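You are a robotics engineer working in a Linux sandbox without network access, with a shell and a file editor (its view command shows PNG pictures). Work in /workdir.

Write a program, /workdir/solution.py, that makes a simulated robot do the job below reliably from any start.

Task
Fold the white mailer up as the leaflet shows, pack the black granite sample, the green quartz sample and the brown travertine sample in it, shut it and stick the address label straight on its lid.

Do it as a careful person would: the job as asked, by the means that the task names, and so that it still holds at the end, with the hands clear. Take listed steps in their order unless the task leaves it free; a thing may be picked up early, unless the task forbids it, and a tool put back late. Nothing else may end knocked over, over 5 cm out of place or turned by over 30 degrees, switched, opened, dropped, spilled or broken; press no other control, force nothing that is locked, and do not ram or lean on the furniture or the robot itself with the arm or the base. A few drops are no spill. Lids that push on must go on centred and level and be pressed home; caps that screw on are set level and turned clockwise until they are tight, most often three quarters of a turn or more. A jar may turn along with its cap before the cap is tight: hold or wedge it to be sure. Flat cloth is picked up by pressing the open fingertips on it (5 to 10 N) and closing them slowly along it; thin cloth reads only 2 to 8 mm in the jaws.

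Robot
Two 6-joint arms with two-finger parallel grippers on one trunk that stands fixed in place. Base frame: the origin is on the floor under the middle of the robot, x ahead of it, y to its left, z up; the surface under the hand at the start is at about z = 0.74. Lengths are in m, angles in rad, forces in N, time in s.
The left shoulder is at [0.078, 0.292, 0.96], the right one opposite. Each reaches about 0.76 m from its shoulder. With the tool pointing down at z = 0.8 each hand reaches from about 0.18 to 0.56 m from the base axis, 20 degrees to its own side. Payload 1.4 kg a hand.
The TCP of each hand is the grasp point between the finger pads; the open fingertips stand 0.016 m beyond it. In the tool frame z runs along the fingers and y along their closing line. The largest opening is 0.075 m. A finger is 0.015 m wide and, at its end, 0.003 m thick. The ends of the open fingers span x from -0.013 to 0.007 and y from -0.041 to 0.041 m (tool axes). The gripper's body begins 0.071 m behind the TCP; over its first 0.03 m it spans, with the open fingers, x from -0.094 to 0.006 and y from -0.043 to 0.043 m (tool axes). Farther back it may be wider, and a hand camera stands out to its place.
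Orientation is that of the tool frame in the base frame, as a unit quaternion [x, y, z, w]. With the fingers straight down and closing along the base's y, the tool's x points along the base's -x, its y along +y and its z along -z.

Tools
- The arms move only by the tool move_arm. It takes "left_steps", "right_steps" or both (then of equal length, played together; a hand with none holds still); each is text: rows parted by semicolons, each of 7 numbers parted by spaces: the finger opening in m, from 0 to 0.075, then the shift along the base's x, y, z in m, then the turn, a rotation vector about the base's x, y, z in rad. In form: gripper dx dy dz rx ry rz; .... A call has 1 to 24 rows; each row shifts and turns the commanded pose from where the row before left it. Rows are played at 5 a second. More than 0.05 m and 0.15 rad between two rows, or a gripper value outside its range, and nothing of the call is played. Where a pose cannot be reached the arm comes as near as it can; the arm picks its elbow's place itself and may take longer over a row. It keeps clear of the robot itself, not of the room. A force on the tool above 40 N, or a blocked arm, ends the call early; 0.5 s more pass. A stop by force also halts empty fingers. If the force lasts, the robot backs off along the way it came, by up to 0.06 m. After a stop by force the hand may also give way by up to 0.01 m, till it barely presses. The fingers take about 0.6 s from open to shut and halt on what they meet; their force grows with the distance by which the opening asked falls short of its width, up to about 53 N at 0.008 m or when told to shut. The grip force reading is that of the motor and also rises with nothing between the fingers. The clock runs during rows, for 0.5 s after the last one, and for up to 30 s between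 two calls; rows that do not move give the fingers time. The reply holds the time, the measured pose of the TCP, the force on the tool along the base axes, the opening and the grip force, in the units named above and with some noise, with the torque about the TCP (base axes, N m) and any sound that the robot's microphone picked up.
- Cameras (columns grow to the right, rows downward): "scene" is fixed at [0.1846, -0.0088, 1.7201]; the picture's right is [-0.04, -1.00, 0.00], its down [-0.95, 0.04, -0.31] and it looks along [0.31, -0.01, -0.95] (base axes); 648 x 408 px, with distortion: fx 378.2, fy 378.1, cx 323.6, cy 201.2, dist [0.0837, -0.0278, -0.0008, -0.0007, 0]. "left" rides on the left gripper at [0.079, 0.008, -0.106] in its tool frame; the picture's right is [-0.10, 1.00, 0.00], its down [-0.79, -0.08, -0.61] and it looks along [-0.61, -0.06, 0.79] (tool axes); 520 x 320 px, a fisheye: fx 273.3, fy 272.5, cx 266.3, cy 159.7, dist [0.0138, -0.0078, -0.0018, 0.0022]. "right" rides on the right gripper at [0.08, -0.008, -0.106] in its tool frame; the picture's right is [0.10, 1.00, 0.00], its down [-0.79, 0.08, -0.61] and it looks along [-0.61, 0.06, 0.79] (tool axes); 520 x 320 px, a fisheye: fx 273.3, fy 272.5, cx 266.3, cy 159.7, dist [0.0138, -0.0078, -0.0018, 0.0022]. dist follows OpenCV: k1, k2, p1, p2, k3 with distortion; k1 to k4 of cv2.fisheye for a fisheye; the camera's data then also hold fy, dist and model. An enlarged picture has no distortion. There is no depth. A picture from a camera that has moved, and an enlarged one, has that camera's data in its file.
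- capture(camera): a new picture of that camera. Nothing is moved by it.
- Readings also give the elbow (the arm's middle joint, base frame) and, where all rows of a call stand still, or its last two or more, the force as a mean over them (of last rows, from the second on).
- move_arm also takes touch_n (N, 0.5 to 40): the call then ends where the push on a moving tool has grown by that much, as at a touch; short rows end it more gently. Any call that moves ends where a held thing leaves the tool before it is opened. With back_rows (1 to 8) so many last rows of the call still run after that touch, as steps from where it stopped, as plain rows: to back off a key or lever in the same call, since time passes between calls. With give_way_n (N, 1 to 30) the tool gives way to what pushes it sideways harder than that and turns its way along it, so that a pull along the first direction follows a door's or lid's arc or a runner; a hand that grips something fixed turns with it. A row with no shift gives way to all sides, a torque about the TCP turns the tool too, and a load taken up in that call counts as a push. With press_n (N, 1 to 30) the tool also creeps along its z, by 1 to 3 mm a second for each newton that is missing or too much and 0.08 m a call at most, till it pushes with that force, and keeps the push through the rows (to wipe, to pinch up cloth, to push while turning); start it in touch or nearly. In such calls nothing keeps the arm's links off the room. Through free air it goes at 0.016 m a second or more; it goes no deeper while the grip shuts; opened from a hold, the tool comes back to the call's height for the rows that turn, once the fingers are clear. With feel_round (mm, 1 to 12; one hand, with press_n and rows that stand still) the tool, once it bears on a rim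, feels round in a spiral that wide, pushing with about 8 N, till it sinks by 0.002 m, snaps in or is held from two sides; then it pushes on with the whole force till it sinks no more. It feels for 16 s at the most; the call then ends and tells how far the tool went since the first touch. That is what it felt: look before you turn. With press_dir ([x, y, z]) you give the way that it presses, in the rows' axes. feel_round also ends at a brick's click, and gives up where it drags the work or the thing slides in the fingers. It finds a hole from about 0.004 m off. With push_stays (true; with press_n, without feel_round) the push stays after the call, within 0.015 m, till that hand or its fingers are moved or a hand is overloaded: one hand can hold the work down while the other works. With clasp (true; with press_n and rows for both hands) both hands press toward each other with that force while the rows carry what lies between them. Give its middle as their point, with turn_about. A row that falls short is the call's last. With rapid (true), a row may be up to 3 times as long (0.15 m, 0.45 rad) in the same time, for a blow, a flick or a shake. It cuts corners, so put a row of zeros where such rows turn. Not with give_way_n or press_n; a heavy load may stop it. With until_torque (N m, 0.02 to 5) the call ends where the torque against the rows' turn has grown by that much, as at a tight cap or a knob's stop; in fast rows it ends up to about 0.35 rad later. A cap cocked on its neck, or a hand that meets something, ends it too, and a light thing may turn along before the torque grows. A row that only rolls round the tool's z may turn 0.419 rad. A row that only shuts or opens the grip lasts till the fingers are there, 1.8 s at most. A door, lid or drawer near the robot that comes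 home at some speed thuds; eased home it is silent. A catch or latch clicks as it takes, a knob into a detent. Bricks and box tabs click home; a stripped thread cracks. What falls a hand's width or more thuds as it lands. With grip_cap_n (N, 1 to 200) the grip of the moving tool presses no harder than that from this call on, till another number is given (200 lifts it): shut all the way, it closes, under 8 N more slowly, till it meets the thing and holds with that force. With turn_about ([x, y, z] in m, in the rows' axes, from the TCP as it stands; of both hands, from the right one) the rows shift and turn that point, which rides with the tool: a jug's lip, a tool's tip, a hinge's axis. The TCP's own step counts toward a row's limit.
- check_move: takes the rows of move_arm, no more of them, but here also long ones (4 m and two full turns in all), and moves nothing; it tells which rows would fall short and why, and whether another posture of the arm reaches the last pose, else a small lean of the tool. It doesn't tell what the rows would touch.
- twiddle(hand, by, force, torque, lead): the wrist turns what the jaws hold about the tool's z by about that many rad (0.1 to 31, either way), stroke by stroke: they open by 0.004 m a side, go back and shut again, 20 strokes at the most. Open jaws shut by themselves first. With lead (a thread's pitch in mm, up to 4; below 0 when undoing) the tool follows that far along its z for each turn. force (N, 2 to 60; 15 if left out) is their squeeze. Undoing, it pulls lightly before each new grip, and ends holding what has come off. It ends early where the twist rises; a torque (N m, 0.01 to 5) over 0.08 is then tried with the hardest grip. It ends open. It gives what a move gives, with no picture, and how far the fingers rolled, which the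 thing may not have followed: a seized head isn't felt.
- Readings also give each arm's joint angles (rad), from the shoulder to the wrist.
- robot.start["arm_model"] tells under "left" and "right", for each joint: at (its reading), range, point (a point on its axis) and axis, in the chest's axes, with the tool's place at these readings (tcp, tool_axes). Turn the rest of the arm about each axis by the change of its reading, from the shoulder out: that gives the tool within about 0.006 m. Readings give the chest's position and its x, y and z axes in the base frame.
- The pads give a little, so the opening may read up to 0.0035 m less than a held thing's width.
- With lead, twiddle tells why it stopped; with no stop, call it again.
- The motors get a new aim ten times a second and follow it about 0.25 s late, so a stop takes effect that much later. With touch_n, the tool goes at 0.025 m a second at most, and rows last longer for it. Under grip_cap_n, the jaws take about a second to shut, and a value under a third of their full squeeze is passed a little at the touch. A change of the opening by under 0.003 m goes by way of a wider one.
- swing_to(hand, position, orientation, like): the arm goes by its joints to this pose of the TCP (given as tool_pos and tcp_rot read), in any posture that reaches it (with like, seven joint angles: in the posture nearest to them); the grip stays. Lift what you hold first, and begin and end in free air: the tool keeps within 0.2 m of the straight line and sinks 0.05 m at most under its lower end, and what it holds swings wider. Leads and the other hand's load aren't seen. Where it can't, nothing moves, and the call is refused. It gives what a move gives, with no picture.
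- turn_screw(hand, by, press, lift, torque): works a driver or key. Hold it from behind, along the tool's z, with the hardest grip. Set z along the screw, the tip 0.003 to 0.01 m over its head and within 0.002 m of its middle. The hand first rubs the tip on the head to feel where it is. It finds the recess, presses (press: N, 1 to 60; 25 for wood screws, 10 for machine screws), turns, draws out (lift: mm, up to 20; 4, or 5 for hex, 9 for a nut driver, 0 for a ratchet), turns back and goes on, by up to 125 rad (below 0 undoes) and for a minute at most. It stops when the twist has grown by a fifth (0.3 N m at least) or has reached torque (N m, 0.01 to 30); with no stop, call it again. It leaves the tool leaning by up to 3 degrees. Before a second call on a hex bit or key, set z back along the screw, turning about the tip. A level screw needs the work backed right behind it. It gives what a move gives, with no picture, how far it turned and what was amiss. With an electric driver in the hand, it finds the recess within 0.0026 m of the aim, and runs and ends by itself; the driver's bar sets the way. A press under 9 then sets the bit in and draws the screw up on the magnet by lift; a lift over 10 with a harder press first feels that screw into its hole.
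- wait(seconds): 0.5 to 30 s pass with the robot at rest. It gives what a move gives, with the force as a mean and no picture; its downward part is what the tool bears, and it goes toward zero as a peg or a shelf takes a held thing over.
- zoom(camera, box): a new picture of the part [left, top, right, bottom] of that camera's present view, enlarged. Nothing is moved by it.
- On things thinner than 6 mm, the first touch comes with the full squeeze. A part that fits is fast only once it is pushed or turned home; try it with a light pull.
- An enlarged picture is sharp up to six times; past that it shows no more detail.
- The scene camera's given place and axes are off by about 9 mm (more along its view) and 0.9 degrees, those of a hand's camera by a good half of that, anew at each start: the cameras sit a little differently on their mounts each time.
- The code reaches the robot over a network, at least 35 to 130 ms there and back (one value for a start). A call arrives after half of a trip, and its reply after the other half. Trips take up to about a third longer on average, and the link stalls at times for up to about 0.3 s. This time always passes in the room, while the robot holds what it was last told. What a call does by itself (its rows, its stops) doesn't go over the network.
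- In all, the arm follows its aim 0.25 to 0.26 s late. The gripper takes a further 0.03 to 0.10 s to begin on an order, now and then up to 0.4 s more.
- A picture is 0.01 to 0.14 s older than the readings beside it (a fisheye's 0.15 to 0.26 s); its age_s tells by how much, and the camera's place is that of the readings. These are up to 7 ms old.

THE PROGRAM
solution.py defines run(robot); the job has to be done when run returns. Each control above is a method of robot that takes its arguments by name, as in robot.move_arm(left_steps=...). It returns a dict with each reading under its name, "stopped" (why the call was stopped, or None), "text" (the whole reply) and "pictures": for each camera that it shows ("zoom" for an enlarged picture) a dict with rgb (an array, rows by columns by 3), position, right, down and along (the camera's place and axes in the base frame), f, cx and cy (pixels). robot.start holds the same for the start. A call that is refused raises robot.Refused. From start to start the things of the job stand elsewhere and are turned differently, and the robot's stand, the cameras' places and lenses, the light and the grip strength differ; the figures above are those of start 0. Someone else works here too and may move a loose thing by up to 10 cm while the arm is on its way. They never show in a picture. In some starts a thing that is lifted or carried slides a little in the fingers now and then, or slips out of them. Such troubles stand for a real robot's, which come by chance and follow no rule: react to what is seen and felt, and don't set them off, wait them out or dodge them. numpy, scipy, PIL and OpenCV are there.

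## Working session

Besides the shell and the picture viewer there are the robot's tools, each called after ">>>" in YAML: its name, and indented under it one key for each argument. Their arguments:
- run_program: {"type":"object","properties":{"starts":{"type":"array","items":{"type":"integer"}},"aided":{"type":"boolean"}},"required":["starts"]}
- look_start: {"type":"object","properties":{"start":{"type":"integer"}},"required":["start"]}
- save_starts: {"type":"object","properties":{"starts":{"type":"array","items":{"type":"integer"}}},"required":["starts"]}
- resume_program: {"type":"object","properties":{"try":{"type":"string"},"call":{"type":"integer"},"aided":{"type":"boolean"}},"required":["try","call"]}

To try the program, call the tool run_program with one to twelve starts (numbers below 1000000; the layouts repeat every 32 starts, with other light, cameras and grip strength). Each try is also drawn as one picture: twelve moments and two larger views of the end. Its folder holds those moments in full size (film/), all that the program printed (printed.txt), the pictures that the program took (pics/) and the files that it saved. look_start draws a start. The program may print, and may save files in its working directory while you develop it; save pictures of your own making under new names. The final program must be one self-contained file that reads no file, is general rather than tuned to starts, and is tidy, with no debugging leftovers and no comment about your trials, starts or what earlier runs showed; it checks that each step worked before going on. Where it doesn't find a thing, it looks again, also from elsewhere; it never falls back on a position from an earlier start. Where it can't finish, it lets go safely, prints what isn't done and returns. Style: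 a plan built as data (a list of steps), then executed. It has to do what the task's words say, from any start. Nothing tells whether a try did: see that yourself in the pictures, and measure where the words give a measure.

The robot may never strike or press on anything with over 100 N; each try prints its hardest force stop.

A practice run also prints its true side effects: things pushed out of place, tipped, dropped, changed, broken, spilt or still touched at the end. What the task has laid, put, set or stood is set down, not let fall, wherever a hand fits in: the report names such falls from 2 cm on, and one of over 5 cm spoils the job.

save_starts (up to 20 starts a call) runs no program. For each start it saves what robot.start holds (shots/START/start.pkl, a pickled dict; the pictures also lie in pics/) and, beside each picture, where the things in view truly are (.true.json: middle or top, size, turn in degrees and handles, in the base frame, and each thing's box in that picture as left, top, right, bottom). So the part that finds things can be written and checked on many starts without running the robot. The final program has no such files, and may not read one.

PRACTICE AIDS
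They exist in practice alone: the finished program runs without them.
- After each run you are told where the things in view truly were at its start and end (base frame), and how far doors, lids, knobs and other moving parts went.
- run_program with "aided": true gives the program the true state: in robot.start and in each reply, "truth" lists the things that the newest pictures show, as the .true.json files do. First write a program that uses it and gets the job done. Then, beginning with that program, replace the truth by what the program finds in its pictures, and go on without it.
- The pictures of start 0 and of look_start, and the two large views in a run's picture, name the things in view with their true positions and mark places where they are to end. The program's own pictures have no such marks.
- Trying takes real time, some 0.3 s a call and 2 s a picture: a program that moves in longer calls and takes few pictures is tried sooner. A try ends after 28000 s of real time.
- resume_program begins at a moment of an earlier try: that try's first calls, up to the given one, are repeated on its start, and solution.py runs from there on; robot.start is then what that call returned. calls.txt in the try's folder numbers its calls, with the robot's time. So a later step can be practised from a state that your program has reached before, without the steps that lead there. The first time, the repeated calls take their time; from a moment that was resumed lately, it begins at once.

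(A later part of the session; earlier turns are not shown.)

```bash
cd /workdir && cat src/d_things.py src/g_places.py; cat dev/h.py
```

```text
# ---------------------------------------------------------------- the other things on the table

STONES = ("black granite sample", "green quartz sample", "brown travertine sample")
STONE, FEEDER, LABEL = (45, 60, 16), (68, 101, 60), (56, 80, 0)
FEEDER_BEHIND = 36


def corners(T, size):
    return apply(T, [(u, v, z) for u, v in rectangle(*size[:2]) for z in (0, size[2])])


def largest(mask):
    parts = ndimage.label(mask)[0]
    return parts == 1 + np.argmax(np.bincount(parts.ravel(), minlength=2)[1:])


class Table:
    """The table's extent and what stands on it: the leaflet, the feeder with its label and the samples."""

    def __init__(self, eyes):
        self.eyes = eyes
        self.stones = {}
        picture = eyes.take()
        view = TopView(picture, (550, 0, TABLE), 560, 3)
        yellow = (view.rgb[..., 1] - view.rgb[..., 2]) * view.known
        middle = np.abs(view.points - view.middle).max(-1) < 280
        wood = ndimage.binary_opening(yellow > 0.65 * np.percentile(yellow[middle], 96), iterations=2)
        wood &= largest(wood | view.cover(eyes.box.faces(), 25))
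        rows, columns = (np.flatnonzero(wood.sum(axis) > 25)[[0, -1]] for axis in (1, 0))
        self.low, self.high = view.points[rows, columns, :2]
        self.wood = np.median(self._colour(view.rgb[wood]), 0)
        white = (view.white > 0) & view.known & ~view.cover(eyes.box.faces(), 20) & (view.points[..., 0] > self.high[0] - 330)
        board = view.points[largest(ndimage.binary_opening(ndimage.binary_closing(white, iterations=2), iterations=4))]
        board = board if len(board) else np.array([(self.high[0], 0, TABLE)])
        foot = np.unique(np.round(board[board[:, 0] < board[:, 0].min() + 70] / 14), axis=0) * 14
        self.leaflet = np.vstack([foot + (z / 5, 0, z) for z in np.arange(0, 260, 20)])
        self.label = self.feeder = None
        self.see_label(picture)

    @staticmethod
    def _colour(rgb):
        red, green, blue = np.moveaxis(np.log(rgb + 12), -1, 0)
        return np.stack([(green - red) / 0.16, (blue - red) / 0.3, red / 0.7], -1)

    def room(self, points):
        """How far points lie within the table's edges."""
        return np.minimum(points[..., :2] - self.low, self.high - points[..., :2]).min(-1)

    def points(self, without=()):
        stones = [block_points(pose, STONE) for name, pose in self.stones.items() if name not in without]
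        feeder = [] if self.feeder is None else [block_points(self.feeder, FEEDER)]
        label = [] if self.label is None or "label" in without else [block_points(self.label, LABEL)]
        return np.vstack([self.leaflet, *stones, *feeder, *label])

    def _label_near(self, pose):
        """The pose of the label on its feeder near a pose, how clear it is, and how much of that place is in view."""
        def rims(at):
            label = view.cover([corners(at, LABEL)])
            within = label & ~view.cover([corners(at, (LABEL[0] - 5, LABEL[1] - 5, 0))])
            around = view.cover([corners(at, LABEL)], 4) & ~label
            return [within / within.sum() - around / around.sum()]

        view = TopView(self.eyes.take(around=corners(pose, (110, 130, 0))), pose[:3, 3], 75, 0.6)
        return *view.find([view.white], rims, yaw_of(pose) + np.arange(-9, 10), pose[2, 3]), view.known[view.cover([corners(pose, LABEL)])].mean()

    def see_label(self, picture=None):
        """Looks for the label on its feeder, with y toward the feeder's far end; True if it is there."""
        def patterns(at):
            label = [corners(at, LABEL)]
            feeder = view.cover([corners(at @ shift(0, FEEDER_BEHIND, 0), (*FEEDER[:2], 0))]) & ~view.cover(label)
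            return view.pattern(label, 8), feeder / feeder.sum()

        height = TABLE + FEEDER[2]
        view = TopView(picture or self.eyes.take(), (550, 0, height), 480, 3)
        on_table = self.room(view.points) > -40
        pose, score = view.find([view.white * on_table, (view.light < 105) & on_table], patterns, np.arange(0, 360, 8), height)
        if score > 1.5:
            self.label = self._label_near(pose)[0]
            self.feeder = self.label @ shift(0, FEEDER_BEHIND, -FEEDER[2])
        return score > 1.5

    def label_gone(self):
        """Whether the label is seen to be no longer where it was."""
        pose, score, in_view = self._label_near(self.label)
        return in_view > 0.6 and (score < 0.6 or np.abs(between(pose, self.label)).max() > 6)

    def label_turn(self, pose):
        """How far the label is turned from a pose, by its lines of print; None if no print is seen."""
        picture = self.eyes.take(around=corners(pose, (110, 130, 0)))
        spots, angles, contrasts = np.mgrid[-24:24:0.5, -10:38:0.4, :1].transpose(1, 2, 3, 0)[:, :, 0], np.arange(-30, 30, 0.5), []
        for angle in angles:
            lines = picture.sample(picture.layers[..., 1], picture.pixels(apply(pose @ turn(UP, angle, (0, -27, 0)), spots))).mean(0)
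            contrasts.append(np.std(ndimage.gaussian_filter1d(lines, 1.5, order=1)))
        return angles[np.argmax(contrasts)] if max(contrasts) > max(0.012, 1.7 * np.median(contrasts)) else None

    def _strange(self, view, taken=()):
        """Positive where the table does not look like wood and zero where it is hidden; also the wood's colour and where it is open."""
        others = self.eyes.box.faces() + [self.leaflet] + ([] if self.feeder is None else [corners(self.feeder, FEEDER)])
        others += [corners(pose, STONE) for pose in taken] + ([] if self.label is None else [corners(self.label, LABEL)])
        bare, colour = (self.room(view.points) > 2) & ~view.cover(others, 4), self._colour(view.rgb)
        near_wood = bare & view.known & (np.linalg.norm(colour - self.wood, axis=-1) < 1.3)
        wood = np.median(colour[near_wood], 0) if near_wood.sum() > 200 else self.wood
        return np.clip(np.linalg.norm(colour - wood, axis=-1) * 2 - 1.7, -1, 1) * bare, wood, ~view.cover(others, 2)

    def _stone_near(self, picture, pose, taken, grain):
        """The pose of the sample near a pose, apart from those that are taken, how clear it is, and its colour."""
        def patterns(at):
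            shape = [corners(at, STONE)]
            return [view.cover(shape) / view.cover(shape).sum() / 2] + view.outline(shape)

        view = TopView(picture, (*pose[:2, 3], TABLE + STONE[2]), 62, grain)
        strange, wood, free = self._strange(view, taken)
        pose, score = view.find([strange, *edge_ways(self._colour(view.rgb), 0.08 * grain) * free], patterns, np.arange(0, 180, 3), TABLE)
        return pose, score, np.median(self._colour(view.rgb[view.cover([corners(pose, STONE)])]) - wood, 0)

    def find_stones(self, wanted):
        """Looks all over the table for these samples; True if each was found."""
        picture = self.eyes.take()
        view = TopView(picture, (500, 0, TABLE + STONE[2]), 480, 3)
        odd, found = (self._strange(view)[0] > 0) & view.known, []
        for _ in range(12):
            depth = ndimage.distance_transform_edt(odd) * view.grain
            if depth.max() < 10:
                break
            spot = view.points.reshape(-1, 3)[depth.argmax()]
            one = self._stone_near(picture, shift(spot), [other[0] for other in found], 1.2)
            odd &= np.linalg.norm(view.points - spot, axis=-1) > 20
            if one[1] > 0.7:
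                odd &= ~view.cover([corners(one[0], STONE)], 5)
                found.append(one)
        found = sorted(found, key=lambda one: -one[1])[:len(wanted)]
        marks = {STONES[1]: lambda one: 2 * one[2][0] - one[2][1], STONES[2]: lambda one: -one[2][1], STONES[0]: lambda one: one[2][1]}
        if len(found) < len(wanted):
            return False
        for name in (name for name in marks if name in wanted):
            self.stones[name] = found.pop(np.argmax([marks[name](one) for one in found]))[0]
        return True

    def see_stone(self, name, camera):
        """Looks closely at where a sample should be; True if it is there, or nearly."""
        pose = self.stones[name]
        picture = self.eyes.take(camera, corners(pose, (120, 130, 16)) if camera == "scene" else None)
        pose, score, _ = self._stone_near(picture, pose, [self.stones[other] for other in self.stones if other != name], 1)
        if score > 0.7:
            self.stones[name] = lying(*pose[:2, 3], yaw_of(self.stones[name]) + wrap(yaw_of(pose) - yaw_of(self.stones[name]), 180), TABLE)
        return score > 0.7


# ---------------------------------------------------------------- where to work

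STANDING = {"front": 77, "back": 60}
BOXED = FLAT.bent({**{name: 90 for name in CREASES if "wing" not in name}, "lid": 0, "flap": 0})
WING_SLANTS = (56, 42)


def grid(xs, ys, yaws, z=TABLE + CARD / 2):
    return np.array([lying(x, y, yaw, z) for x in xs for y in ys for yaw in yaws])


def moved(places, points):
    return points @ np.swapaxes(places[:, :3, :3], 1, 2) + places[:, None, :3, 3]


def apart(A, B):
    """How far a mailer has to go from one pose to another."""
    return np.linalg.norm((A - B)[..., :2, 3], axis=-1) + 170 * np.linalg.norm((A - B)[..., :2, 0], axis=-1)


def over_stones(balls, radii, middles):
    """The free space between balls and samples that lie at these spots."""
    low = (balls[..., 2] - radii < TABLE + STONE[2] + 25).reshape(-1, len(radii)).any(0)
    balls, radii = balls[..., None, low, :], radii[low]
    beside = np.linalg.norm(balls[..., :2] - middles[:, None], axis=-1) - np.hypot(*STONE[:2]) / 2
    return (np.hypot(np.maximum(beside, 0), np.maximum(balls[..., 2] - TABLE - STONE[2], 0)) - radii).min(-1, initial=99)


class Work:
    """A piece of work at the origin: points that the card sweeps, points that need the table, and poses of the hands.

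    The side chains that a finger has to get under should not end right at the table's edge.
    """

    def __init__(self, card, feet, ways, scooped=()):
        self.card, self.feet, self.ways = card, np.array(feet, float), [(hand, np.array(poses)) for hand, poses in ways]
        self.ends = np.array([(SIDE[hand] * CHAIN_END, 0, 0) for hand in scooped]).reshape(-1, 3)

    def sweep(self, places):
        """The balls that cover the card and the arms at these places, and their radii."""
        arms = [balls_at(hand, joints_for(hand, places[:, None] @ poses)[0], SCOOP_GAP).reshape(len(places), -1, 3) for hand, poses in self.ways]
        return (np.concatenate([moved(places, self.card)] + arms, 1),
                np.r_[np.zeros(len(self.card)), np.tile(RADII, sum(len(poses) for _, poses in self.ways))])

    def ease(self, job, places, care=1):
        """How well the work fits at these places; samples that are in its way count against it."""
        spare = np.min([job.arms.spare(hand, places[:, None] @ poses).min(1) for hand, poses in self.ways], 0)
        ease = np.minimum(spare, job.table.room(moved(places, self.feet)).min(1) / 2)
        ease = np.minimum(ease, 4 + np.abs(job.table.room(moved(places, self.ends)) - 10).min(1, initial=99) / 6)
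        tree = cKDTree(job.table.points(without=STONES))
        stones = np.array([pose[:2, 3] for pose in job.table.stones.values()]).reshape(-1, 2)
        in_way = np.full(len(places), 99.0)
        for part in np.array_split(np.flatnonzero(ease > min(ease.max(), 8) - 8), 1 + len(places) // 40):
            if len(part):
                balls, radii = self.sweep(places[part])
                free = np.minimum(tree.query(balls, distance_upper_bound=80)[0] - 6, before_chest(balls, radii)) - radii
                ease[part] = np.min([ease[part], 0.8 * free.min(1), 2 * free.min(1) + 6], 0)
                free = over_stones(balls, radii, stones)
                in_way[part] = 1.2 * (free < 10).sum(1) + np.maximum(4 - free, 0) @ [name in job.stuck for name in job.table.stones]
        return np.minimum(ease, 8) + np.minimum(ease, 20) / 5 - care * in_way

    def best(self, job, places, costs=0):
        scores = self.ease(job, places) - costs
        return places[scores.argmax()], scores.max()


def piled(box, heights, step=5):
    return np.vstack([box.points()[::step] + UP * height for height in heights])


def taking_up(hand):
    poses = [scoop(-14, 60), scoop(-14, 0), *SCOOP_UP, *SCOOP_UNDER, *SCOOP_GRIP, chain_grip(), up(130, chain_grip()), up(270, chain_grip())]
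    return Work(piled(FLAT, (0, 60), 3), [(-40 * SIDE[hand], 20, 0), (130 * SIDE[hand], 20, 0)], [(hand, sided(hand, np.array(poses)))], [hand])


def twisting(hand):
    shares, other = np.linspace(0, 1, 5), OTHER[hand]
    grips = carried(hand, [twist(share) for share in shares])
    boxes = [hanging(FLAT.bent({"front": 135 * share}), hand, grip) for share, grip in zip(shares, grips)]
    fronts = [placed(box, other, front_grip(facing(box, other))) for box in boxes]
    return Work(np.vstack([box.points()[::5] for box in boxes]), [(500, 0, 0)], [(hand, grips), (other, [behind(70, fronts[0])] + fronts)])


def toppling(hand):
    def bearing(pose):
        pitch, height = np.degrees(np.arctan2(-pose[2, 1], pose[2, 2])), apply(pose, (0, 54, 0))[2] - TABLE
        return Mailer(pose, {"front": 77, "back": max(0, pitch - np.degrees(np.arcsin(min(height / 247, 1))))}).points()[::4]

    card = [bearing(pose) * (1, SIDE[hand], 1) for pose in TOPPLE[1:] + RIGHTING]
    card += [hanging(FLAT.bent({"front": 77}), hand, grip).points()[::4] for grip in carried(hand, [TOPPLE[0], RIGHTING[-1]])]
    return Work(np.vstack(card), [(x, y, 0) for x in (150, 250) for y in (-60, 60)], [(hand, carried(hand, TOPPLE + RIGHTING))])


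def folding_sides(carrier):
    box = FLAT.bent(STANDING)
    both = [ear_push(box, end, angle) for end in EAR_LEANS for angle in (0, 75, 145)] + [ear_push(box, end, 0, 28) for end in EAR_LEANS]
    both += [scoop(-14, 0), *SCOOP_UNDER, chain_push(30), chain_push(90), behind(70, ROLL_OUTSIDE), ROLL_OUTSIDE, *ROLL_OVER[1::2], SIDE_SEAT]
    own = {R: [ear_grip(60), ear_grip(97)], L: [brace(73), brace(93), ears_spread(50)[0], ears_spread(160)[0]]}
    own[carrier] += [chain_grip(), behind(55, chain_grip())]
    return Work(piled(box, (0, 60), 3), along_outline(rectangle(150, 80), 200), [(hand, sided(hand, np.array(both + own[hand]))) for hand in SIDE], SIDE)


def shutting(tucker):
    own = {tucker: [flap_grip(BOXED, 0), flap_grip(BOXED, 66), flap_push(BOXED, 64, 112)], OTHER[tucker]: [lid_push(BOXED, 38), lid_push(BOXED, 90)]}
    for hand, slant in zip(own, WING_SLANTS):
        own[hand] += [wing_grip(BOXED, wing, lid, slant) for wing, lid in ((0, 0), (94, 0), (94, 40))]
    return Work(BOXED.points()[::3], along_outline(rectangle(150, 80), 200), [(hand, sided(hand, np.array(poses))) for hand, poses in own.items()])


def shutting_place(tucker):
    return lying(425, -72 * SIDE[tucker], -90)


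def slide_way(job, goal):
    """Poses through which the flat blank slides to a goal clear of the feeder and the leaflet, with the points that it sweeps."""
    start, tree, rim = job.box.pose, cKDTree(job.table.points(without=STONES)), FLAT.points()[::3]
    wanted = min(18, tree.query(moved(np.array([start, goal]), rim))[0].min() - 4)
    vias = np.r_[[goal], grid(np.arange(300, 481, 30), np.arange(-90, 151, 30), [yaw_of(blend(start, goal, share)) for share in (0, 0.5, 1)])]
    vias = vias[tree.query(moved(vias, rim), distance_upper_bound=20)[0].min(1) > wanted]
    for via in vias[np.argsort(apart(start, vias) + 1.1 * apart(vias, goal))[:30]]:
        steps = [blend(a, b, share) for a, b in ((start, via), (via, goal)) for share in np.linspace(0, 1, 2 + int(apart(a, b) / 20))]
        swept = moved(np.array(steps), rim).reshape(-1, 3)
        if tree.query(swept, distance_upper_bound=20)[0].min() > wanted:
            return [via, goal], swept
    return None, None


def best_places(job):
    """The least ease of the work, the hand that carries the blank, the way it is slid, the places, and balls that cover all of it."""
    options = []
    for hand in SIDE:
        starts = np.r_[[job.box.pose], grid(np.r_[330:371:10, 390:471:20], np.arange(-90, 151, 30), np.arange(-114, -71, 6))]
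        far = apart(starts, job.box.pose)
        scores = taking_up(hand).ease(job, starts) - np.where(far > 1, 3 + far / 100, 0)
        for i in np.argsort(-scores)[:8]:
            slide, swept = slide_way(job, starts[i]) if i else ([], NOTHING)
            if slide is not None:
                break
        else:
            continue
        sides = grid(np.arange(345, 451, 15), np.arange(-150, 211, 15), (-100, -95, -90, -85, -80))
        drift = np.min([apart(sides, shift(-15, 0, 0) @ shutting_place(tucker)) for tucker in SIDE], 0)
        works = {"start": (taking_up(hand), starts[i], scores[i])}
        for name, work, places, costs in (
                ("twist", twisting(hand), grid((20, 0, -20, -40), (0, -40, 40), [0], 30), 0),
                ("topple", toppling(hand), grid(np.arange(310, 441, 15), SIDE[hand] * np.arange(-60, 91, 15), SIDE[hand] * np.arange(-20, 6, 4), 0), 0),
                ("sides", folding_sides(hand), sides, drift / 60)):
            works[name] = (work, *work.best(job, places, costs))
        scores = [score for _, _, score in works.values()]
        options.append((min(scores) + np.mean(scores), hand, slide, swept, works))
    require(options, "there is no room to work in")
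    _, hand, slide, swept, works = max(options, key=lambda option: option[0])
    sweeps = [work.sweep(place[None]) for work, place, _ in works.values()] + [(swept[None], np.zeros(len(swept)))]
    needed = np.concatenate([balls[0] for balls, _ in sweeps]), np.concatenate([radii for _, radii in sweeps])
    ease = min(work.ease(job, place[None], 0)[0] for work, place, _ in works.values())
    return ease, hand, slide, {name: place for name, (_, place, _) in works.items()}, needed
import sys; sys.path.insert(0,'/workdir/dev')
from n import *
import n as N, os, traceback
class Counted:
    def __init__(s,r): s.r=r; s.n=0; s.start=r.start; s.Refused=r.Refused; s.T=Truth(); s.M=None; s.t=r.start.get('time_s',0)
    def __getattr__(s,name):
        f=getattr(s.r,name)
        def call(**k):
            s.n+=1; out=f(**k); s.t=out.get('time_s',s.t)
            if out.get('truth'):
                try: s.M=s.T(out)
                except Exception: pass
            return out
        return call
G={}
def log(*x): print('[%d %.0fs]'%(G['r'].n,G['r'].t),*x)
T0=time.time()
def angs(M,seen=None): return ' '.join('%s=%.0f%s'%(sh(k),v,'' if seen is None or k in seen else '?') for k,v in M.angles.items() if abs(v)>1.5)
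def truth(tag=''):
    r=G['r']
    if r.M is not None: log('  T',tag,f1(r.M.pose[:3,3]),f1(euler(r.M.pose)),angs(r.M,r.T.seen))
def hand(h,tag=''):
    a=G['job'].arms; P=a.pose(h); log('  ',tag,h[0].upper(),f1(P[:3,3]),'d',f1(between(a.aim[h],P)),'F',f1(a.force(h)),'g%.1f'%a.opening(h))
_look=Eyes.look
def look(s,*hands,**k):
    t0=time.process_time(); pre=dict(box=s.box,errors=s.errors.copy(),doubt=s.doubt.astype(np.float32),changed=dict(s.changed),mount=s.mount,hands=hands,k=k,balls={h:s.arms.balls(h) for h in SIDE},n0=G['r'].n)
    ok=_look(s,*hands,**k); r=G['r']; B=s.box
    if r.M is not None and B.angles['front']>20: pickle.dump({**pre,'n':r.n,'M':r.M,'seen':r.T.seen,'got':B},open('looks.pkl','ab'))
    if r.M is not None:
        bad=' '.join('%s:%+.0f%s'%(sh(c),B.angles[c]-r.M.angles[c],'' if c in r.T.seen else '?') for c in CREASES if abs(B.angles[c]-r.M.angles[c])>(1.5 if c in ENDS else 4.5))
        log('look',''.join(h[0] for h in hands),'%.2f'%s.support,'' if ok else 'FAILED',f1([*r.M.pose[:2,3],yaw_of(r.M.pose)]),angs(r.M),'| err',f1(between(r.M.pose,B.pose)[[0,1,5]]),bad,'%.1fs'%(time.process_time()-t0))
    else: log('look',''.join(h[0] for h in hands),'%.2f'%s.support,'' if ok else 'FAILED',f1([*B.pose[:2,3],yaw_of(B.pose)]),angs(B))
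    return ok
Eyes.look=look
_la=Eyes.look_aloft
def la(s,g,h):
    B=_la(s,g,h); M=G['r'].M
    if M is not None: p=lambda b:b.point('front',-50*SIDE[h]*-1,-96); log('aloft %.2f'%s.support,'model err',f1(p(g[0])-p(M)),'seen err',f1(p(B)-p(M)),f1(between(M.pose,B.pose)[3:]))
    return B
Eyes.look_aloft=la
_see=Table.see_stone
def see(s,name,cam):
    ok=_see(s,name,cam); t=G['r'].T.things.get(name); P=s.stones[name]
    log('stone',name[:5],cam,ok,f1(P[:2,3]),'' if t is None else 'err'+f1([*(P[:2,3]-1000*np.array(t['centre'][:2])),wrap(yaw_of(P)-t['yaw'],180)])); return ok
Table.see_stone=see
_lt=Table.label_turn
def lt(s,P):
    a=_lt(s,P); t=G['r'].T.things.get('address label')
    log('label turn',a,'' if t is None else 'true %.1f tilt %s at %s'%(wrap(t['yaw']-yaw_of(P),180),t.get('tilt'),f1(apply(inverse(P),1000*np.array(t['centre']))))); return a
Table.label_turn=lt
_ln=Table._label_near
def ln(s,P):
    o=_ln(s,P); t=G['r'].T.things.get('address label')
    log('label %.2f %.2f'%o[1:],f1([*o[0][:2,3],yaw_of(o[0])]),'' if t is None else 'err'+f1([*(o[0][:2,3]-1000*np.array(t['centre'][:2])),wrap(yaw_of(o[0])-t['yaw'],180)])); return o
Table._label_near=ln
_cp=N.choose_places
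def choose_places(job):
    _cp(job); t=job.table; log('table',f1(t.low),f1(t.high),'leaflet',int(t.leaflet[:,0].min()),'carrier',job.carrier,'stuck',job.stuck,'slide',len(job.slide),*['%s%s'%(n,f1([*p[:2,3],yaw_of(p)])) for n,p in job.places.items()],*['%s>%s%d%s'%(m[0][:2],m[1][0][0],m[1][1],f1(m[2][:2,3])) for m in job.moves])
PLAN[3][2][1]=(choose_places,)
def trace():
    _move=Arms.move
    def move(s,paths,*x,**k):
        try: return _move(s,paths,*x,**k)
        finally:
            if 'heard' in s.reply['text']: log('   ',re.search('heard.*',s.reply['text'])[0][:60])
            for l in s.reply['text'].split('\n'):
                if 'short by' in l: log('    SHORT',l[:260])
            if G.get('trace'):
                for h in paths: hand(h)
                truth()
    Arms.move=move
trace()
def save(job,r,i):
    job.arms.wait(0.5); keep=(job.arms.robot,job.eyes.robot,job.eyes.pictures); job.put_down=job.troubles=None; job.arms.robot=job.eyes.robot=None; job.eyes.pictures=[]
    rep=job.arms.reply; key=[rep['time_s'],*rep['left_tool_pos'],*rep['right_tool_pos']]
    pickle.dump(dict(job=job,n=r.n,i=i,T=r.T,M=r.M),open('ck_%03d.pkl'%i,'wb')); open('keys.txt','a').write(json.dumps([i,r.n,key])+'\n')
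    job.arms.robot,job.eyes.robot,job.eyes.pictures=keep; job.troubles=(Trouble,r.Refused)
def load(r):
    s=r.start; key=np.array([s['time_s'],*s['left_tool_pos'],*s['right_tool_pos']]); best=(1e9,)
    for f in glob.glob('/workdir/runs/*/keys.txt'):
        for l in open(f):
            i,n,k=json.loads(l); d=np.abs((np.array(k)-key)*[.01,1,1,1,1,1,1]).sum()
            if d<best[0]: best=(d,os.path.dirname(f)+'/ck_%03d.pkl'%i)
    print('resume',best); c=pickle.load(open(best[1],'rb')); job=c['job']; job.arms.robot=job.eyes.robot=r; job.arms.reply=s; r.n=c['n']; r.T=c['T']; r.M=c['M']
    return job,c['i']
def runner(plan,upto=None,tries=9,traced=range(3,99)):
    def run(robot):
        sys.stdout=open('log.txt','w',buffering=1); r=Counted(robot); G['r']=r; first=0
        if r.t>0.2: job,first=load(r)
        else:
            job=Job(r)
            if 'truth' in r.start: r.M=r.T(r.start)
        G['job']=job; k=0; job.troubles=(Trouble,r.Refused)
        for a,v in (('stuck',[]),('moves',[])): job.__dict__.setdefault(a,v)
        for i,(what,n,actions) in list(enumerate(plan))[:upto]:
            G['trace']=i in traced; n=min(n,tries)
            for t in range(n):
                try:
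                    for j,(action,*args) in enumerate(actions):
                        if t==0 and i*10+j<first: continue
                        if i>2 and t==0 and i*10+j>first and action.__name__ not in ('choose_places','clear_stones','slide_blank'): save(job,r,i*10+j); log('ck',i*10+j)
                        log('==',i*10+j,action.__name__,*args,'cpu%.0f wall%.0f'%(time.process_time(),time.time()-T0)); action(job,*args)
                    break
                except Exception as e:
                    log('TROUBLE',str(e)[:110],*[ '%s:%d'%(f.name,f.lineno) for f in traceback.extract_tb(e.__traceback__)[1:]]); hand(L); hand(R); truth()
                    for l in job.arms.reply['text'].split('\n'):
                        if 'reach' in l: print(l[:300])
                    r.capture(camera='scene')
                    if not isinstance(e,(Trouble,r.Refused)) or t==n-1: return
                    recover(job)
        log('DONE'); truth()
        for n,t in r.T.things.items():
            if ('sample' in n or n=='address label') and 'goal' not in n and r.M is not None: log(n,f1(apply(inverse(r.M.pose),1000*np.array(t['centre']))),wrap(t['yaw']-yaw_of(r.M.pose),90))
    return run
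```

```bash
cd /workdir && cat dev/fs.py; ls runs/099_start23 runs/099_start23/pics | head -60; cat runs/099_start23/log.txt | head -30; sed -n 1,200p runs/099_start20/log.txt | cut -c1-330 | sed -n '18,50p'
```

```text
"""offline survey on the first scene picture of recorded runs: fs.py run start..."""
from lr import *
class Rec:
    def __init__(s,run,st):
        d=f'/workdir/runs/{run}_start{st}/pics/'; s.start=pickle.load(open(f'/workdir/shots/{st%32 if st%32<16 else 0}/start.pkl','rb'))
        s.p=shot(sorted((f for f in glob.glob(d+'*scene.png') if not f.endswith('000_scene.png')),key=lambda f:int(os.path.basename(f).split('_')[0]))[0]); s.start['pictures']['scene']=s.p
        for h in SIDE:
            X=REST[h]@shift(0,0,-TIP); s.start[h+'_tool_pos']=X[:3,3]/1000; s.start[h+'_tcp_rot']=Rotation.from_matrix(X[:3,:3]).as_quat()
    def capture(s,camera): return {'pictures':{'scene':s.p}}
    def zoom(s,camera,box): return {'pictures':{'zoom':s.p}}
for st in map(int,sys.argv[2:]):
    job=Job(Rec(sys.argv[1],st)); t0=time.time()
    try: survey(job); ok=''
    except Exception as e: ok=repr(e)
    T={t['name']:t for h in ('left','right','scene') for t in json.load(open(f'/workdir/shots/{st%32}/pics/000_{h}.true.json'))['things']}
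    G=lying(*(1000*np.array(T['white mailer']['centre'][:2])),T['white mailer']['yaw'],741.5)@inverse(job.box.pose)
    err=lambda n,P:f1([*((G@P)[:2,3]-1000*np.array(T[n]['centre'][:2])),wrap(yaw_of(G@P)-T[n]['yaw'],180)]) if n in T else '?'
    print(st,ok,'%.2f'%job.eyes.support,*[n[:2]+err(n,P) for n,P in job.table.stones.items()],'label',err('address label',job.table.label),'%.2f'%job.table._label_near(job.table.label)[1],job.table.label_gone(),'%.0fs'%(time.time()-t0))
runs/099_start23:
calls.txt
film
film.png
log.txt
pics
printed.txt
solution.py

runs/099_start23/pics:
000_left.json
000_left.png
000_right.json
000_right.png
000_scene.json
000_scene.png
003_scene.json
003_scene.png
004_zoom.json
004_zoom.png
005_scene.json
005_scene.png
006_zoom.json
006_zoom.png
007_scene.json
007_scene.png
011_scene.json
011_scene.png
012_scene.json
012_scene.png
015_zoom.json
015_zoom.png
016_zoom.json
016_zoom.png
017_scene.json
017_scene.png
018_zoom.json
018_zoom.png
019_scene.json
019_scene.png
023_scene.json
023_scene.png
024_scene.json
024_scene.png
027_zoom.json
027_zoom.png
028_zoom.json
028_zoom.png
029_scene.json
029_scene.png
030_zoom.json
030_zoom.png
031_scene.json
031_scene.png
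035_scene.json
035_scene.png
036_scene.json
036_scene.png
[0 0s] == 0 survey cpu0 wall0
[4 4s] look  0.97  (386 -8 -112)  | err (9 9 -0)  0.1s
[6 4s] label 0.68 1.00 (371 249 0) err(-231 523 -86)
[10 12s] TROUBLE a sample is not in sight survey:150 find_stones:139 require:11
[10 12s]     L (222 525 951) d (2 0 1 0 -0 -0) F (-1 -1 -1) g0.0
[10 12s]     R (221 -525 950) d (1 -0 0 -0 0 -0) F (-1 2 -1) g0.0
[10 12s]   T  (386 -8 742) (-112 0 0) 
[14 17s] look  0.97  (386 -8 -112)  | err (8 9 -0)  0.1s
[14 17s] == 0 survey cpu7 wall38
[15 17s] look  0.97  (386 -8 -112)  | err (7 10 -0)  0.1s
[17 17s] label 0.43 1.00 (372 250 0) err(-230 524 -86)
[21 24s] TROUBLE a sample is not in sight survey:150 find_stones:139 require:11
[21 24s]     L (220 525 950) d (-0 0 0 0 -0 0) F (-1 -1 -1) g0.0
[21 24s]     R (222 -526 949) d (2 -1 -1 0 0 -0) F (-2 2 1) g0.0
[21 24s]   T  (386 -8 742) (-112 0 0) 
[25 30s] look  0.97  (386 -8 -112)  | err (7 10 -0)  0.1s
[25 30s] == 0 survey cpu14 wall67
[26 30s] look  0.97  (386 -8 -112)  | err (7 10 -0)  0.1s
[28 30s] label 0.44 1.00 (371 251 0) err(-231 525 -86)
[32 37s] TROUBLE a sample is not in sight survey:150 find_stones:139 require:11
[32 37s]     L (217 526 950) d (-3 1 -0 0 -0 0) F (-1 -1 -0) g0.0
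[32 37s]     R (220 -527 950) d (0 -2 -0 -0 -0 -0) F (2 -3 1) g0.0
[32 37s]   T  (386 -8 742) (-112 0 0) 
[49 70s] look r 0.95  (386 -10 -100)  | err (-4 1 -0)  0.3s
[52 74s] look r 0.97  (386 -10 -100)  | err (-4 1 -0)  0.3s
[54 80s] ck 30
[54 80s] == 30 survey cpu11 wall184
[55 80s] look  0.98  (386 -10 -100)  | err (-4 1 -0)  0.1s
[57 80s] label 1.91 1.00 (483 -302 -119) err(-6 2 -0)
[58 80s] == 31 choose_places cpu12 wall191
[58 80s] table (214 -402) (925 321) leaflet 700 carrier left stuck [] slide 2 start(360 -60 -90) twist(20 0 0) topple(355 -15 4) sides(375 45 -90) bl>r15(359 -352) br>l0(443 272) br>l30(611 272)
[58 80s] == 32 clear_stones cpu20 wall199
[60 97s]     R (265 157 815) d (-1 1 1 0 -0 0) F (-1 -3 -0) g69.9
[60 97s]   T  (386 -10 742) (-100 0 0) 
[61 97s] stone black right True (252 166) err(-7 6 1)
[62 98s]     SHORT right hand out of reach, approached as far as the arm can: row 2 (row 2: the arm would meet the robot's body; short by 0.005 m and 0.0 rad)
[62 98s]     R (255 165 772) d (0 0 0 -0 -0 0) F (-2 -6 1) g69.9
[62 98s]   T  (386 -10 742) (-100 0 0) 
[63 99s]     SHORT right hand out of reach, approached as far as the arm can: row 1 (row 1: the arm would meet the robot's body; short by 0.009 m and 0.017 rad)
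[63 99s]     R (254 165 772) d (0 0 0 0 0 -0) F (-1 -3 1) g69.9
[63 99s]   T  (386 -10 742) (-100 0 0) 
[64 100s]     SHORT right hand out of reach, approached as far as the arm can: row 1 (row 1: the arm would meet the robot's body; short by 0.022 m and 0.0 rad)
[64 100s]     R (254 165 772) d (0 0 0 0 0 -0) F (-1 -2 -0) g69.9
[64 100s]   T  (386 -10 742) (-100 0 0) 
[64 100s] TROUBLE a pose is out of reach clear_stones:161 park_stone:118 pick_stone:64 land:293 touch:287 lift:260 go:254 move:63 move:229
[64 100s]     L (275 437 919) d (1 -0 -0 -0 1 -0) F (0 -0 0) g74.9
[64 100s]     R (254 165 772) d (0 0 0 0 0 -0) F (-1 -2 -0) g69.9
[64 100s]   T  (386 -10 742) (-100 0 0) 
right hand out of reach, approached as far as the arm can: row 1 (row 1: the arm would meet the robot's body; short by 0.022 m and 0.0 rad)
[66 101s]     R (270 156 844) d (-0 -0 -1 -0 -0 -0) F (-2 -2 -1) g69.9
[66 101s]   T  (386 -10 742) (-100 0 0) 
[68 108s]     R (279 -439 921) d (-1 1 1 0 -0 -0) F (0 0 -0) g69.9
[68 108s]   T  (386 -10 742) (-100 0 0) 
[69 108s] look  0.98  (386 -10 -100)  | err (-4 1 -0)  0.1s
[69 108s] == 30 survey cpu20 wall231
[70 108s] look  0.98  (386 -10 -100)  | err (-4 1 -0)  0.1s
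```

View /workdir/runs/099_start23/pics/005_scene.png

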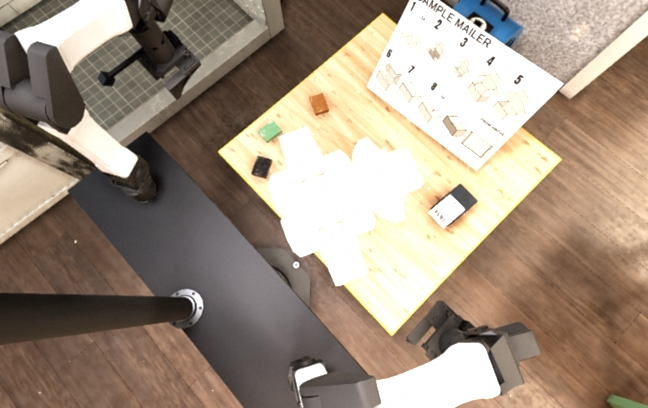

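>>> save_starts:
  starts: [16,17,18,19,20,21,22,23,24,25,26,27]

```text
shots/16: start.pkl, pics/000_scene.true.json, pics/000_right.true.json, pics/000_left.true.json
shots/17: start.pkl, pics/000_scene.true.json, pics/000_right.true.json, pics/000_left.true.json
shots/18: start.pkl, pics/000_scene.true.json, pics/000_right.true.json, pics/000_left.true.json
shots/19: start.pkl, pics/000_scene.true.json, pics/000_right.true.json, pics/000_left.true.json
shots/20: start.pkl, pics/000_scene.true.json, pics/000_right.true.json, pics/000_left.true.json
shots/21: start.pkl, pics/000_scene.true.json, pics/000_right.true.json, pics/000_left.true.json
shots/22: start.pkl, pics/000_scene.true.json, pics/000_right.true.json, pics/000_left.true.json
shots/23: start.pkl, pics/000_scene.true.json, pics/000_right.true.json, pics/000_left.true.json
shots/24: start.pkl, pics/000_scene.true.json, pics/000_right.true.json, pics/000_left.true.json
shots/25: start.pkl, pics/000_scene.true.json, pics/000_right.true.json, pics/000_left.true.json
shots/26: start.pkl, pics/000_scene.true.json, pics/000_right.true.json, pics/000_left.true.json
shots/27: start.pkl, pics/000_scene.true.json, pics/000_right.true.json, pics/000_left.true.json
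```

```bash
cd /workdir && sed -n '/^class TopView/,$p' src/c_eyes.py; grep -h "label [0-9]" runs/099_start*/log.txt | cut -c1-100 | awk '{print $4,$5}' | sort | uniq -c | sort -k2 -n | awk '{printf "%s:%s/%s ",$1,$2,$3}'; cat dev/ed.py
```

```text
class TopView:
    """A picture laid out on a level plane, with x down the rows and y along them."""

    def __init__(self, picture, middle, reach, grain):
        self.middle, self.grain, self.eye = np.array(middle, float), grain, picture.pose[:3, 3]
        self.half = int(reach / grain)
        self.points = self.middle + grain * np.mgrid[-self.half:self.half + 1, -self.half:self.half + 1, :1].transpose(1, 2, 3, 0)[:, :, 0]
        pixels = picture.pixels(self.points)
        self.known = picture.shows(pixels)
        self.rgb = picture.sample(picture.rgb, pixels)
        self.tint, _, self.light = np.moveaxis(picture.sample(picture.layers, pixels), -1, 0)
        self.grey = np.clip((self.tint - picture.white + 0.22) / 0.08, -1, 1)
        self.white = np.where(self.light > 85, self.grey, -1)

    def cover(self, shapes, rim=0):
        """What convex shapes hide, with a rim round it."""
        mask = np.zeros(self.known.shape, np.uint8)
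        for points in shapes:
            rays = points - self.eye
            spots = (self.eye + rays * (self.middle[2] - self.eye[2]) / np.minimum(rays[:, 2:], -20) - self.middle) / self.grain + self.half
            cv2.fillConvexPoly(mask, cv2.convexHull(np.round(16 * spots[:, 1::-1]).astype(np.int32)), 1, shift=4)
        return cv2.distanceTransform(1 - mask, cv2.DIST_L2, 5) * self.grain <= rim if rim else mask > 0

    def pattern(self, shapes, rim):
        """Positive on the shapes and negative round them."""
        within = self.cover(shapes)
        around = self.cover(shapes, rim) & ~within
        return within / within.sum() - around / around.sum()

    def outline(self, shapes):
        """Two patterns that go with the fields of edge_ways."""
        ways = edge_ways(self.cover(shapes), 1)
        ways *= np.hypot(*ways) > 0.01
        return list(ways / np.hypot(*ways).sum())

    def find(self, fields, patterns, yaws, height, reach=np.inf):
        """The level pose at which the patterns, made for a pose, agree best with the fields, and how well."""
        best = (None, -np.inf)
        for yaw in yaws:
            pose, score = lying(*self.middle[:2], yaw, height), np.where(np.linalg.norm(self.points - self.middle, axis=2) > reach, -9.0, 0)
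            for field, pattern in zip(fields, patterns(pose)):
                size = np.abs(np.argwhere(pattern) - self.half).max()
                kernel = pattern[self.half - size:self.half + size + 1, self.half - size:self.half + size + 1]
                score += cv2.filter2D((field * self.known).astype(np.float32), -1, kernel, borderType=cv2.BORDER_CONSTANT)
            if score.max() > best[1]:
                best = (lying(*self.points.reshape(-1, 3)[score.argmax(), :2], yaw, height), score.max())
        return best


# ---------------------------------------------------------------- knowing where things are

UNKNOWNS = {"pose": slice(0, 6), "creases": slice(6, 22), "scene": slice(22, 28), L: slice(28, 46), R: slice(46, 64)}
ARM_DOUBT = [4, 4, 7, 0.6, 0.6, 0.6] + [0.7, 0.8, 1, 2, 2, 2] + [7, 5, 2.5, 0.3, 0.7, 0.3]
FIRST_DOUBT = np.r_[15, 15, 0.1, 0.03, 0.03, 4, np.full(16, 0.1), 7, 7, 10, 0.8, 0.8, 0.8, ARM_DOUBT, ARM_DOUBT]
FINGERTIP = np.array([3.7, 1.6, 0])


class Eyes:
    """A Kalman filter for the mailer's pose and creases and the errors of cameras and arms, fed with edges."""

    def __init__(self, robot, arms):
        self.robot, self.arms = robot, arms
        self.box = Mailer(lying(430, 0, -90))
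        self.errors = np.zeros(len(FIRST_DOUBT))
        self.doubt = np.diag(FIRST_DOUBT ** 2)
        self.mount = {hand: inverse(arms.pose(hand)) @ Picture(robot.start["pictures"][hand]).given for hand in SIDE}
        self.whole = Picture(robot.start["pictures"]["scene"])
        self.changed = {}
        self.loose = dict.fromkeys(CREASES, 1.0)
        self.pictures = []

    def camera_pose(self, picture, errors):
        own = errors[UNKNOWNS[picture.camera]]
        if picture.camera == "scene":
            return nudge(own, picture.given[:3, 3]) @ picture.given
        mount = self.mount[picture.camera]
        return truly(picture.camera, picture.given @ inverse(mount), own[6:]) @ mount @ nudge(own[:6])

    def take(self, camera="scene", around=None):
        """A new picture, from the scene camera enlarged round some points if they are given."""
        if around is None:
            picture = Picture(self.robot.capture(camera=camera)["pictures"][camera], camera)
        else:
            self.whole.pose = self.camera_pose(self.whole, self.errors)
            pixels, size = self.whole.pixels(around), np.array(self.whole.rgb.shape[1::-1])
            low = np.clip(pixels.min(0) - 16, 0, size - 40)
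            high = np.clip(pixels.max(0) + 16, low + 39, size - 1)
            picture = Picture(self.robot.zoom(camera="scene", box=[int(c) for c in (*low, *high)])["pictures"]["zoom"])
        picture.pose = self.camera_pose(picture, self.errors)
        for hand in SIDE:
            picture.blot(hand, self.arms.balls(hand))
        return picture

    def _edges(self, picture, box):
        """The mailer's edges in view: points, pixels, normals, pixels moved per mm, whether plain or steep, and panel names."""
        points, ways, across, plain, names = mailer_edges(box, picture.pose[:3, 3])
        pixels = picture.pixels(points)
        normals = (picture.pixels(points + 0.1 * ways) - pixels)[:, ::-1] * (1, -1)
        normals /= np.linalg.norm(normals, axis=1)[:, None] + 1e-12
        scale = ((picture.pixels(points + 0.1 * across) - pixels) * normals).sum(1, keepdims=True) / 0.1
        seen, steep = picture.shows(pixels), np.isin(names, [name for name in PANELS if abs(box.panel(name)[2, 2]) < 0.5])
        return [part[seen] for part in (points, pixels, normals * np.sign(scale), np.abs(scale) * across, plain, steep, names)]

    def _gains(self, picture, box, errors, points, slopes, names):
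        """How far each edge moves in the picture with each of the unknowns."""
        def turning(axis, about):
            return (np.cross(np.radians(axis), points - about) * slopes).sum(1)

        gains = np.zeros((len(points), len(errors)))
        gains[:, :3] = slopes @ box.pose[:3, :3]
        gains[:, 3:6] = np.transpose([turning(axis, box.pose[:3, 3]) for axis in box.pose[:3, :3].T])
        for i, crease in enumerate(CREASES, 6):
            _, at, out, _ = PANELS[crease]
            moved = np.isin(names, [name for name in PANELS if hangs_on(name, crease)])
            gains[:, i] = moved * turning(box.panel(crease)[:3, :3] @ (out[1], -out[0], 0), box.point(crease, *at))
        here = self.camera_pose(picture, errors)
        for i in np.arange(len(errors))[UNKNOWNS[picture.camera]]:
            step = between(here, self.camera_pose(picture, errors + 0.01 * np.eye(len(errors))[i])) / 0.01
            gains[:, i] = -slopes @ step[:3] - turning(step[3:], here[:3, 3])
        return gains

    def _fit(self, pictures):
        """The mailer, errors and doubt that the pictures lead to, and the share of the edges that they bear out."""
        count = len(self.errors)
        root = np.linalg.cholesky(self.doubt + 1e-9 * np.eye(count))
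        z = np.zeros(count + 6 * len(pictures))

        def state():
            change = root @ z[:count]
            angles = {name: self.box.angles[name] + more for name, more in zip(CREASES, change[UNKNOWNS["creases"]])}
            return Mailer(self.box.pose @ nudge(change[:6]), angles), self.errors + change

        for tries, reach in ((48, 2.5), (16, 1), (1, 0.3), (1, 0.1)):
            box, errors = state()
            rows = []
            for k, picture in enumerate(pictures):
                own = slice(count + 6 * k, count + 6 * k + 6)
                shake = np.repeat((0.3, 0.01) if picture.camera == "scene" else (0.8, 0.2), 3)
                pose = self.camera_pose(picture, errors)
                picture.pose = nudge(z[own] * shake, pose[:3, 3]) @ pose
                points, pixels, normals, slopes, plain, steep, names = self._edges(picture, box)
                if len(points) >= 20:
                    gains = np.zeros((len(points), len(z)))
                    gains[:, :count] = self._gains(picture, box, errors, points, slopes, names) @ root
                    gains[:, own] = -np.c_[slopes, np.cross(points - pose[:3, 3], np.radians(slopes))] * shake
                    found = picture.edges_near(pixels, normals, 4 + reach * np.linalg.norm(gains, axis=1), plain, steep)
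                    rows.append((gains, *found, np.hypot(0.7, 0.5 * np.linalg.norm(slopes, axis=1)), plain))
            if not rows:
                return self.box, self.errors, self.doubt, 0.0
            gains, offsets, strengths, noise, plain = (np.concatenate(part) for part in zip(*rows))
            _, sizes, basis = np.linalg.svd(gains, full_matrices=False)
            basis = basis[sizes > 0.05]
            found, weights, agreement = match(gains @ basis.T, offsets, strengths, noise, basis @ z, tries)
            z = found @ basis
        left = np.linalg.inv((gains.T * weights) @ gains + np.eye(len(z)))[:count, :count]
        return *state(), root @ left @ root.T, np.sum(agreement[plain] > 0.2) / (plain.sum() + 8)

    def _likeness(self, pictures, box, panels):
        """How well the pictures bear out some of the panels."""
        total = 0
        for picture in pictures:
            _, pixels, normals, slopes, plain, steep, names = self._edges(picture, box)
            own = np.isin(names, panels)
            if own.any():
                width = 1 + 1.3 * np.linalg.norm(slopes[own], axis=1)
                offsets, strengths = picture.edges_near(pixels[own], normals[own], 3 * width, plain[own], steep[own])
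                likely = (strengths * np.exp(-0.5 * (offsets / width[:, None]) ** 2)).max(1)
                total += np.sum((likely - 0.4) * np.where(plain[own], 1, 0.3))
        return total

    def _scan(self):
        """Like _fit for the hands' pictures and a new one, after trying out the angles of the creases that were worked on."""
        pictures = self.pictures + [self.take(around=self.box.points())]
        left = sorted(self.changed, key=CREASES.index)
        while left:
            crease, box = left.pop(0), self._fit(pictures)[0]
            angles, expected = self.changed[crease]
            panels = [name for name in PANELS if hangs_on(name, crease) and not any(hangs_on(name, other) for other in left)]
            scores = [self._likeness(pictures, box.bent({crease: angle}), panels) for angle in angles]
            self.box = self.box.bent({crease: angles[np.argmax(np.maximum(scores, 0) - np.minimum(np.abs(angles - expected) / 8, 4))]})
        return self._fit(pictures)

    def _accept(self, box, errors, doubt):
        self.box, self.errors, self.doubt = box, errors, doubt
        for hand in SIDE:
            self.arms.correct(hand, errors[UNKNOWNS[hand]][6:])

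    def _forget(self, index, spread):
        self.doubt[index], self.doubt[:, index] = 0, 0
        self.doubt[index, index] = np.square(spread)

    def expect(self, angles, spread=10, or_as_before=False):
        """Notes the angles that creases should have now."""
        for crease, angle in angles.items():
            self._forget(6 + CREASES.index(crease), spread)
            if or_as_before:
                low, high = sorted((angle, self.box.angles[crease]))
                self.changed[crease] = np.arange(max(low - 15, -10), min(high + 25, 96 if crease in ENDS else 180), 2.5), angle
        self.box = self.box.bent(angles)

    def fix(self, angles):
        """Notes the angles that creases keep from now on."""
        self.expect(angles, 1)
        self.loose.update(dict.fromkeys(angles, 0))

    def expect_pose(self, pose, slide, twist, tilt=0.2):
        self.box = self.box.at(pose)
        self._forget(np.arange(6), (slide, slide, 1.5 * tilt, tilt, tilt, twist))

    def search(self):
        """Looks for the blank all over the table."""
        view = TopView(self.take(), (500, 0, TABLE + CARD), 480, 4)
        pose, _ = view.find([view.white], lambda at: [view.pattern(self.box.at(at).faces(), 30)], np.arange(0, 360, 5), TABLE + CARD / 2)
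        self.expect_pose(pose, 15, 4)

    def search_round(self, pose, reach, twist):
        """Looks for the mailer round a pose."""
        def patterns(at):
            faces = self.box.at(at).faces()
            return [view.pattern(faces, 30) / 2] + view.outline(faces)

        view = TopView(self.take(), pose[:3, 3], 480, 4)
        fields = [view.grey, *edge_ways(np.dstack([100 * view.tint, 30 * np.log(view.light + 12)]), 3)]
        self.expect_pose(view.find(fields, patterns, yaw_of(pose) + np.arange(-twist, twist + 1, 5), pose[2, 3], reach)[0], 18, 4)

    def look(self, *hands, slide=6, tilt=0.2, creep=2.5, least=0.38):
        """Finds the mailer on the table again, by the scene camera and the cameras of these hands; False if they do not show it."""
        before = lying(*self.box.pose[:2, 3], yaw_of(self.box.pose))
        self.box = self.box.at(before)
        self._forget([2, 3, 4], 0)
        self.doubt[:22, :22] += np.diag(np.r_[slide, slide, 1.5 * tilt, tilt, tilt, slide / 2, creep * np.array(list(self.loose.values()))] ** 2)
        self.pictures = [self.take(hand) for hand in hands]
        prior = self.box, self.errors, self.doubt.copy()
        found = self._scan()
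        for enough, reach, twist in ((0.6, 130, 40), (least, 250, 180)):
            if found[-1] < enough:
                self.search_round(before, reach, twist)
                found = max(found, self._scan(), key=lambda fit: fit[-1] + 0.05 * (fit is found))
        self.support = found[-1]
        if self.support < least:
            self._accept(*prior)
            return False
        self._accept(*found[:-1])
        self.changed = {}
        return True

    def look_aloft(self, guesses, hand):
        """How the mailer hangs in the air, from some guesses; the first of them if the pictures do not tell."""
        prior = self.box, self.errors, self.doubt.copy()
        pictures, fits = [self.take(hand), self.take(around=np.vstack([box.points() for box in guesses]))], []
        self._forget(np.arange(22), [6, 6, 6, 3, 3, 5] + [3] * 16)
        for self.box in guesses:
            fits.append(self._fit(pictures))
        self._accept(*prior)
        box, _, _, self.support = max(fits, key=lambda fit: fit[-1] + 0.05 * (fit is fits[0]))
        return box if self.support > 0.45 else guesses[0]

    def learn_fingertips(self, hand, pictures):
        """Sets a hand's camera right by where its open fingertips are in pictures with changing backgrounds."""
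        picture, light = pictures[0], np.max([picture.layers[..., 2] for picture in pictures], 0)
        own = np.arange(UNKNOWNS[hand].start, UNKNOWNS[hand].start + 6)

        def pixel(tip, errors):
            picture.pose = self.mount[hand] @ nudge(errors)
            return picture.pixels(tip)

        for side in (-1, 1):
            tip = (FINGERTIP + (0, WIDE / 2, 0)) * (1, side, 1)
            guess = pixel(tip, self.errors[own])
            spots = guess + np.mgrid[-16:16:0.25, -16:16:0.25].T
            dark = picture.sample(light, spots) < 150
            if dark[:8].any() or not dark[-8:].any():
                continue
            top = np.argmax(dark.any(1))
            found = np.array([spots[top:top + 6][dark[top:top + 6]][:, 0].mean(), spots[top, 0, 1]])
            gains = np.zeros((2, len(self.errors)))
            gains[:, own] = np.transpose([pixel(tip, self.errors[own] + 0.01 * e) - guess for e in np.eye(6)]) / 0.01
            trust = self.doubt @ gains.T @ np.linalg.inv(gains @ self.doubt @ gains.T + 0.7 ** 2 * np.eye(2))
            change = trust @ (found - guess)
            self._accept(self.box.at(self.box.pose @ nudge(change[:6])), self.errors + change, self.doubt - trust @ gains @ self.doubt)
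1:0.43/1.00 1:0.44/1.00 1:0.68/1.00 1:1.26/1.00 1:1.30/1.00 2:1.34/1.00 2:1.36/1.00 1:1.45/1.00 1:1.47/1.00 2:1.51/1.00 1:1.57/1.00 1:1.59/1.00 1:1.70/1.00 1:1.74/1.00 1:1.78/1.00 2:1.80/1.00 2:1.81/1.00 3:1.82/1.00 1:1.83/1.00 3:1.84/1.00 1:1.85/1.00 4:1.86/1.00 1:1.87/1.00 4:1.88/1.00 2:1.89/1.00 2:1.91/1.00 1:1.93/1.00 def edit(p,*pairs):
    p='/workdir/'+p; s=open(p).read()
    for a,b in pairs:
        if isinstance(a,tuple):
            i=s.index(a[0]); j=s.index(a[1],i) if a[1] else len(s); s=s[:i]+b+s[j:]
        else:
            assert s.count(a)==1,(p,a,s.count(a)); s=s.replace(a,b)
    open(p,'w').write(s)
```

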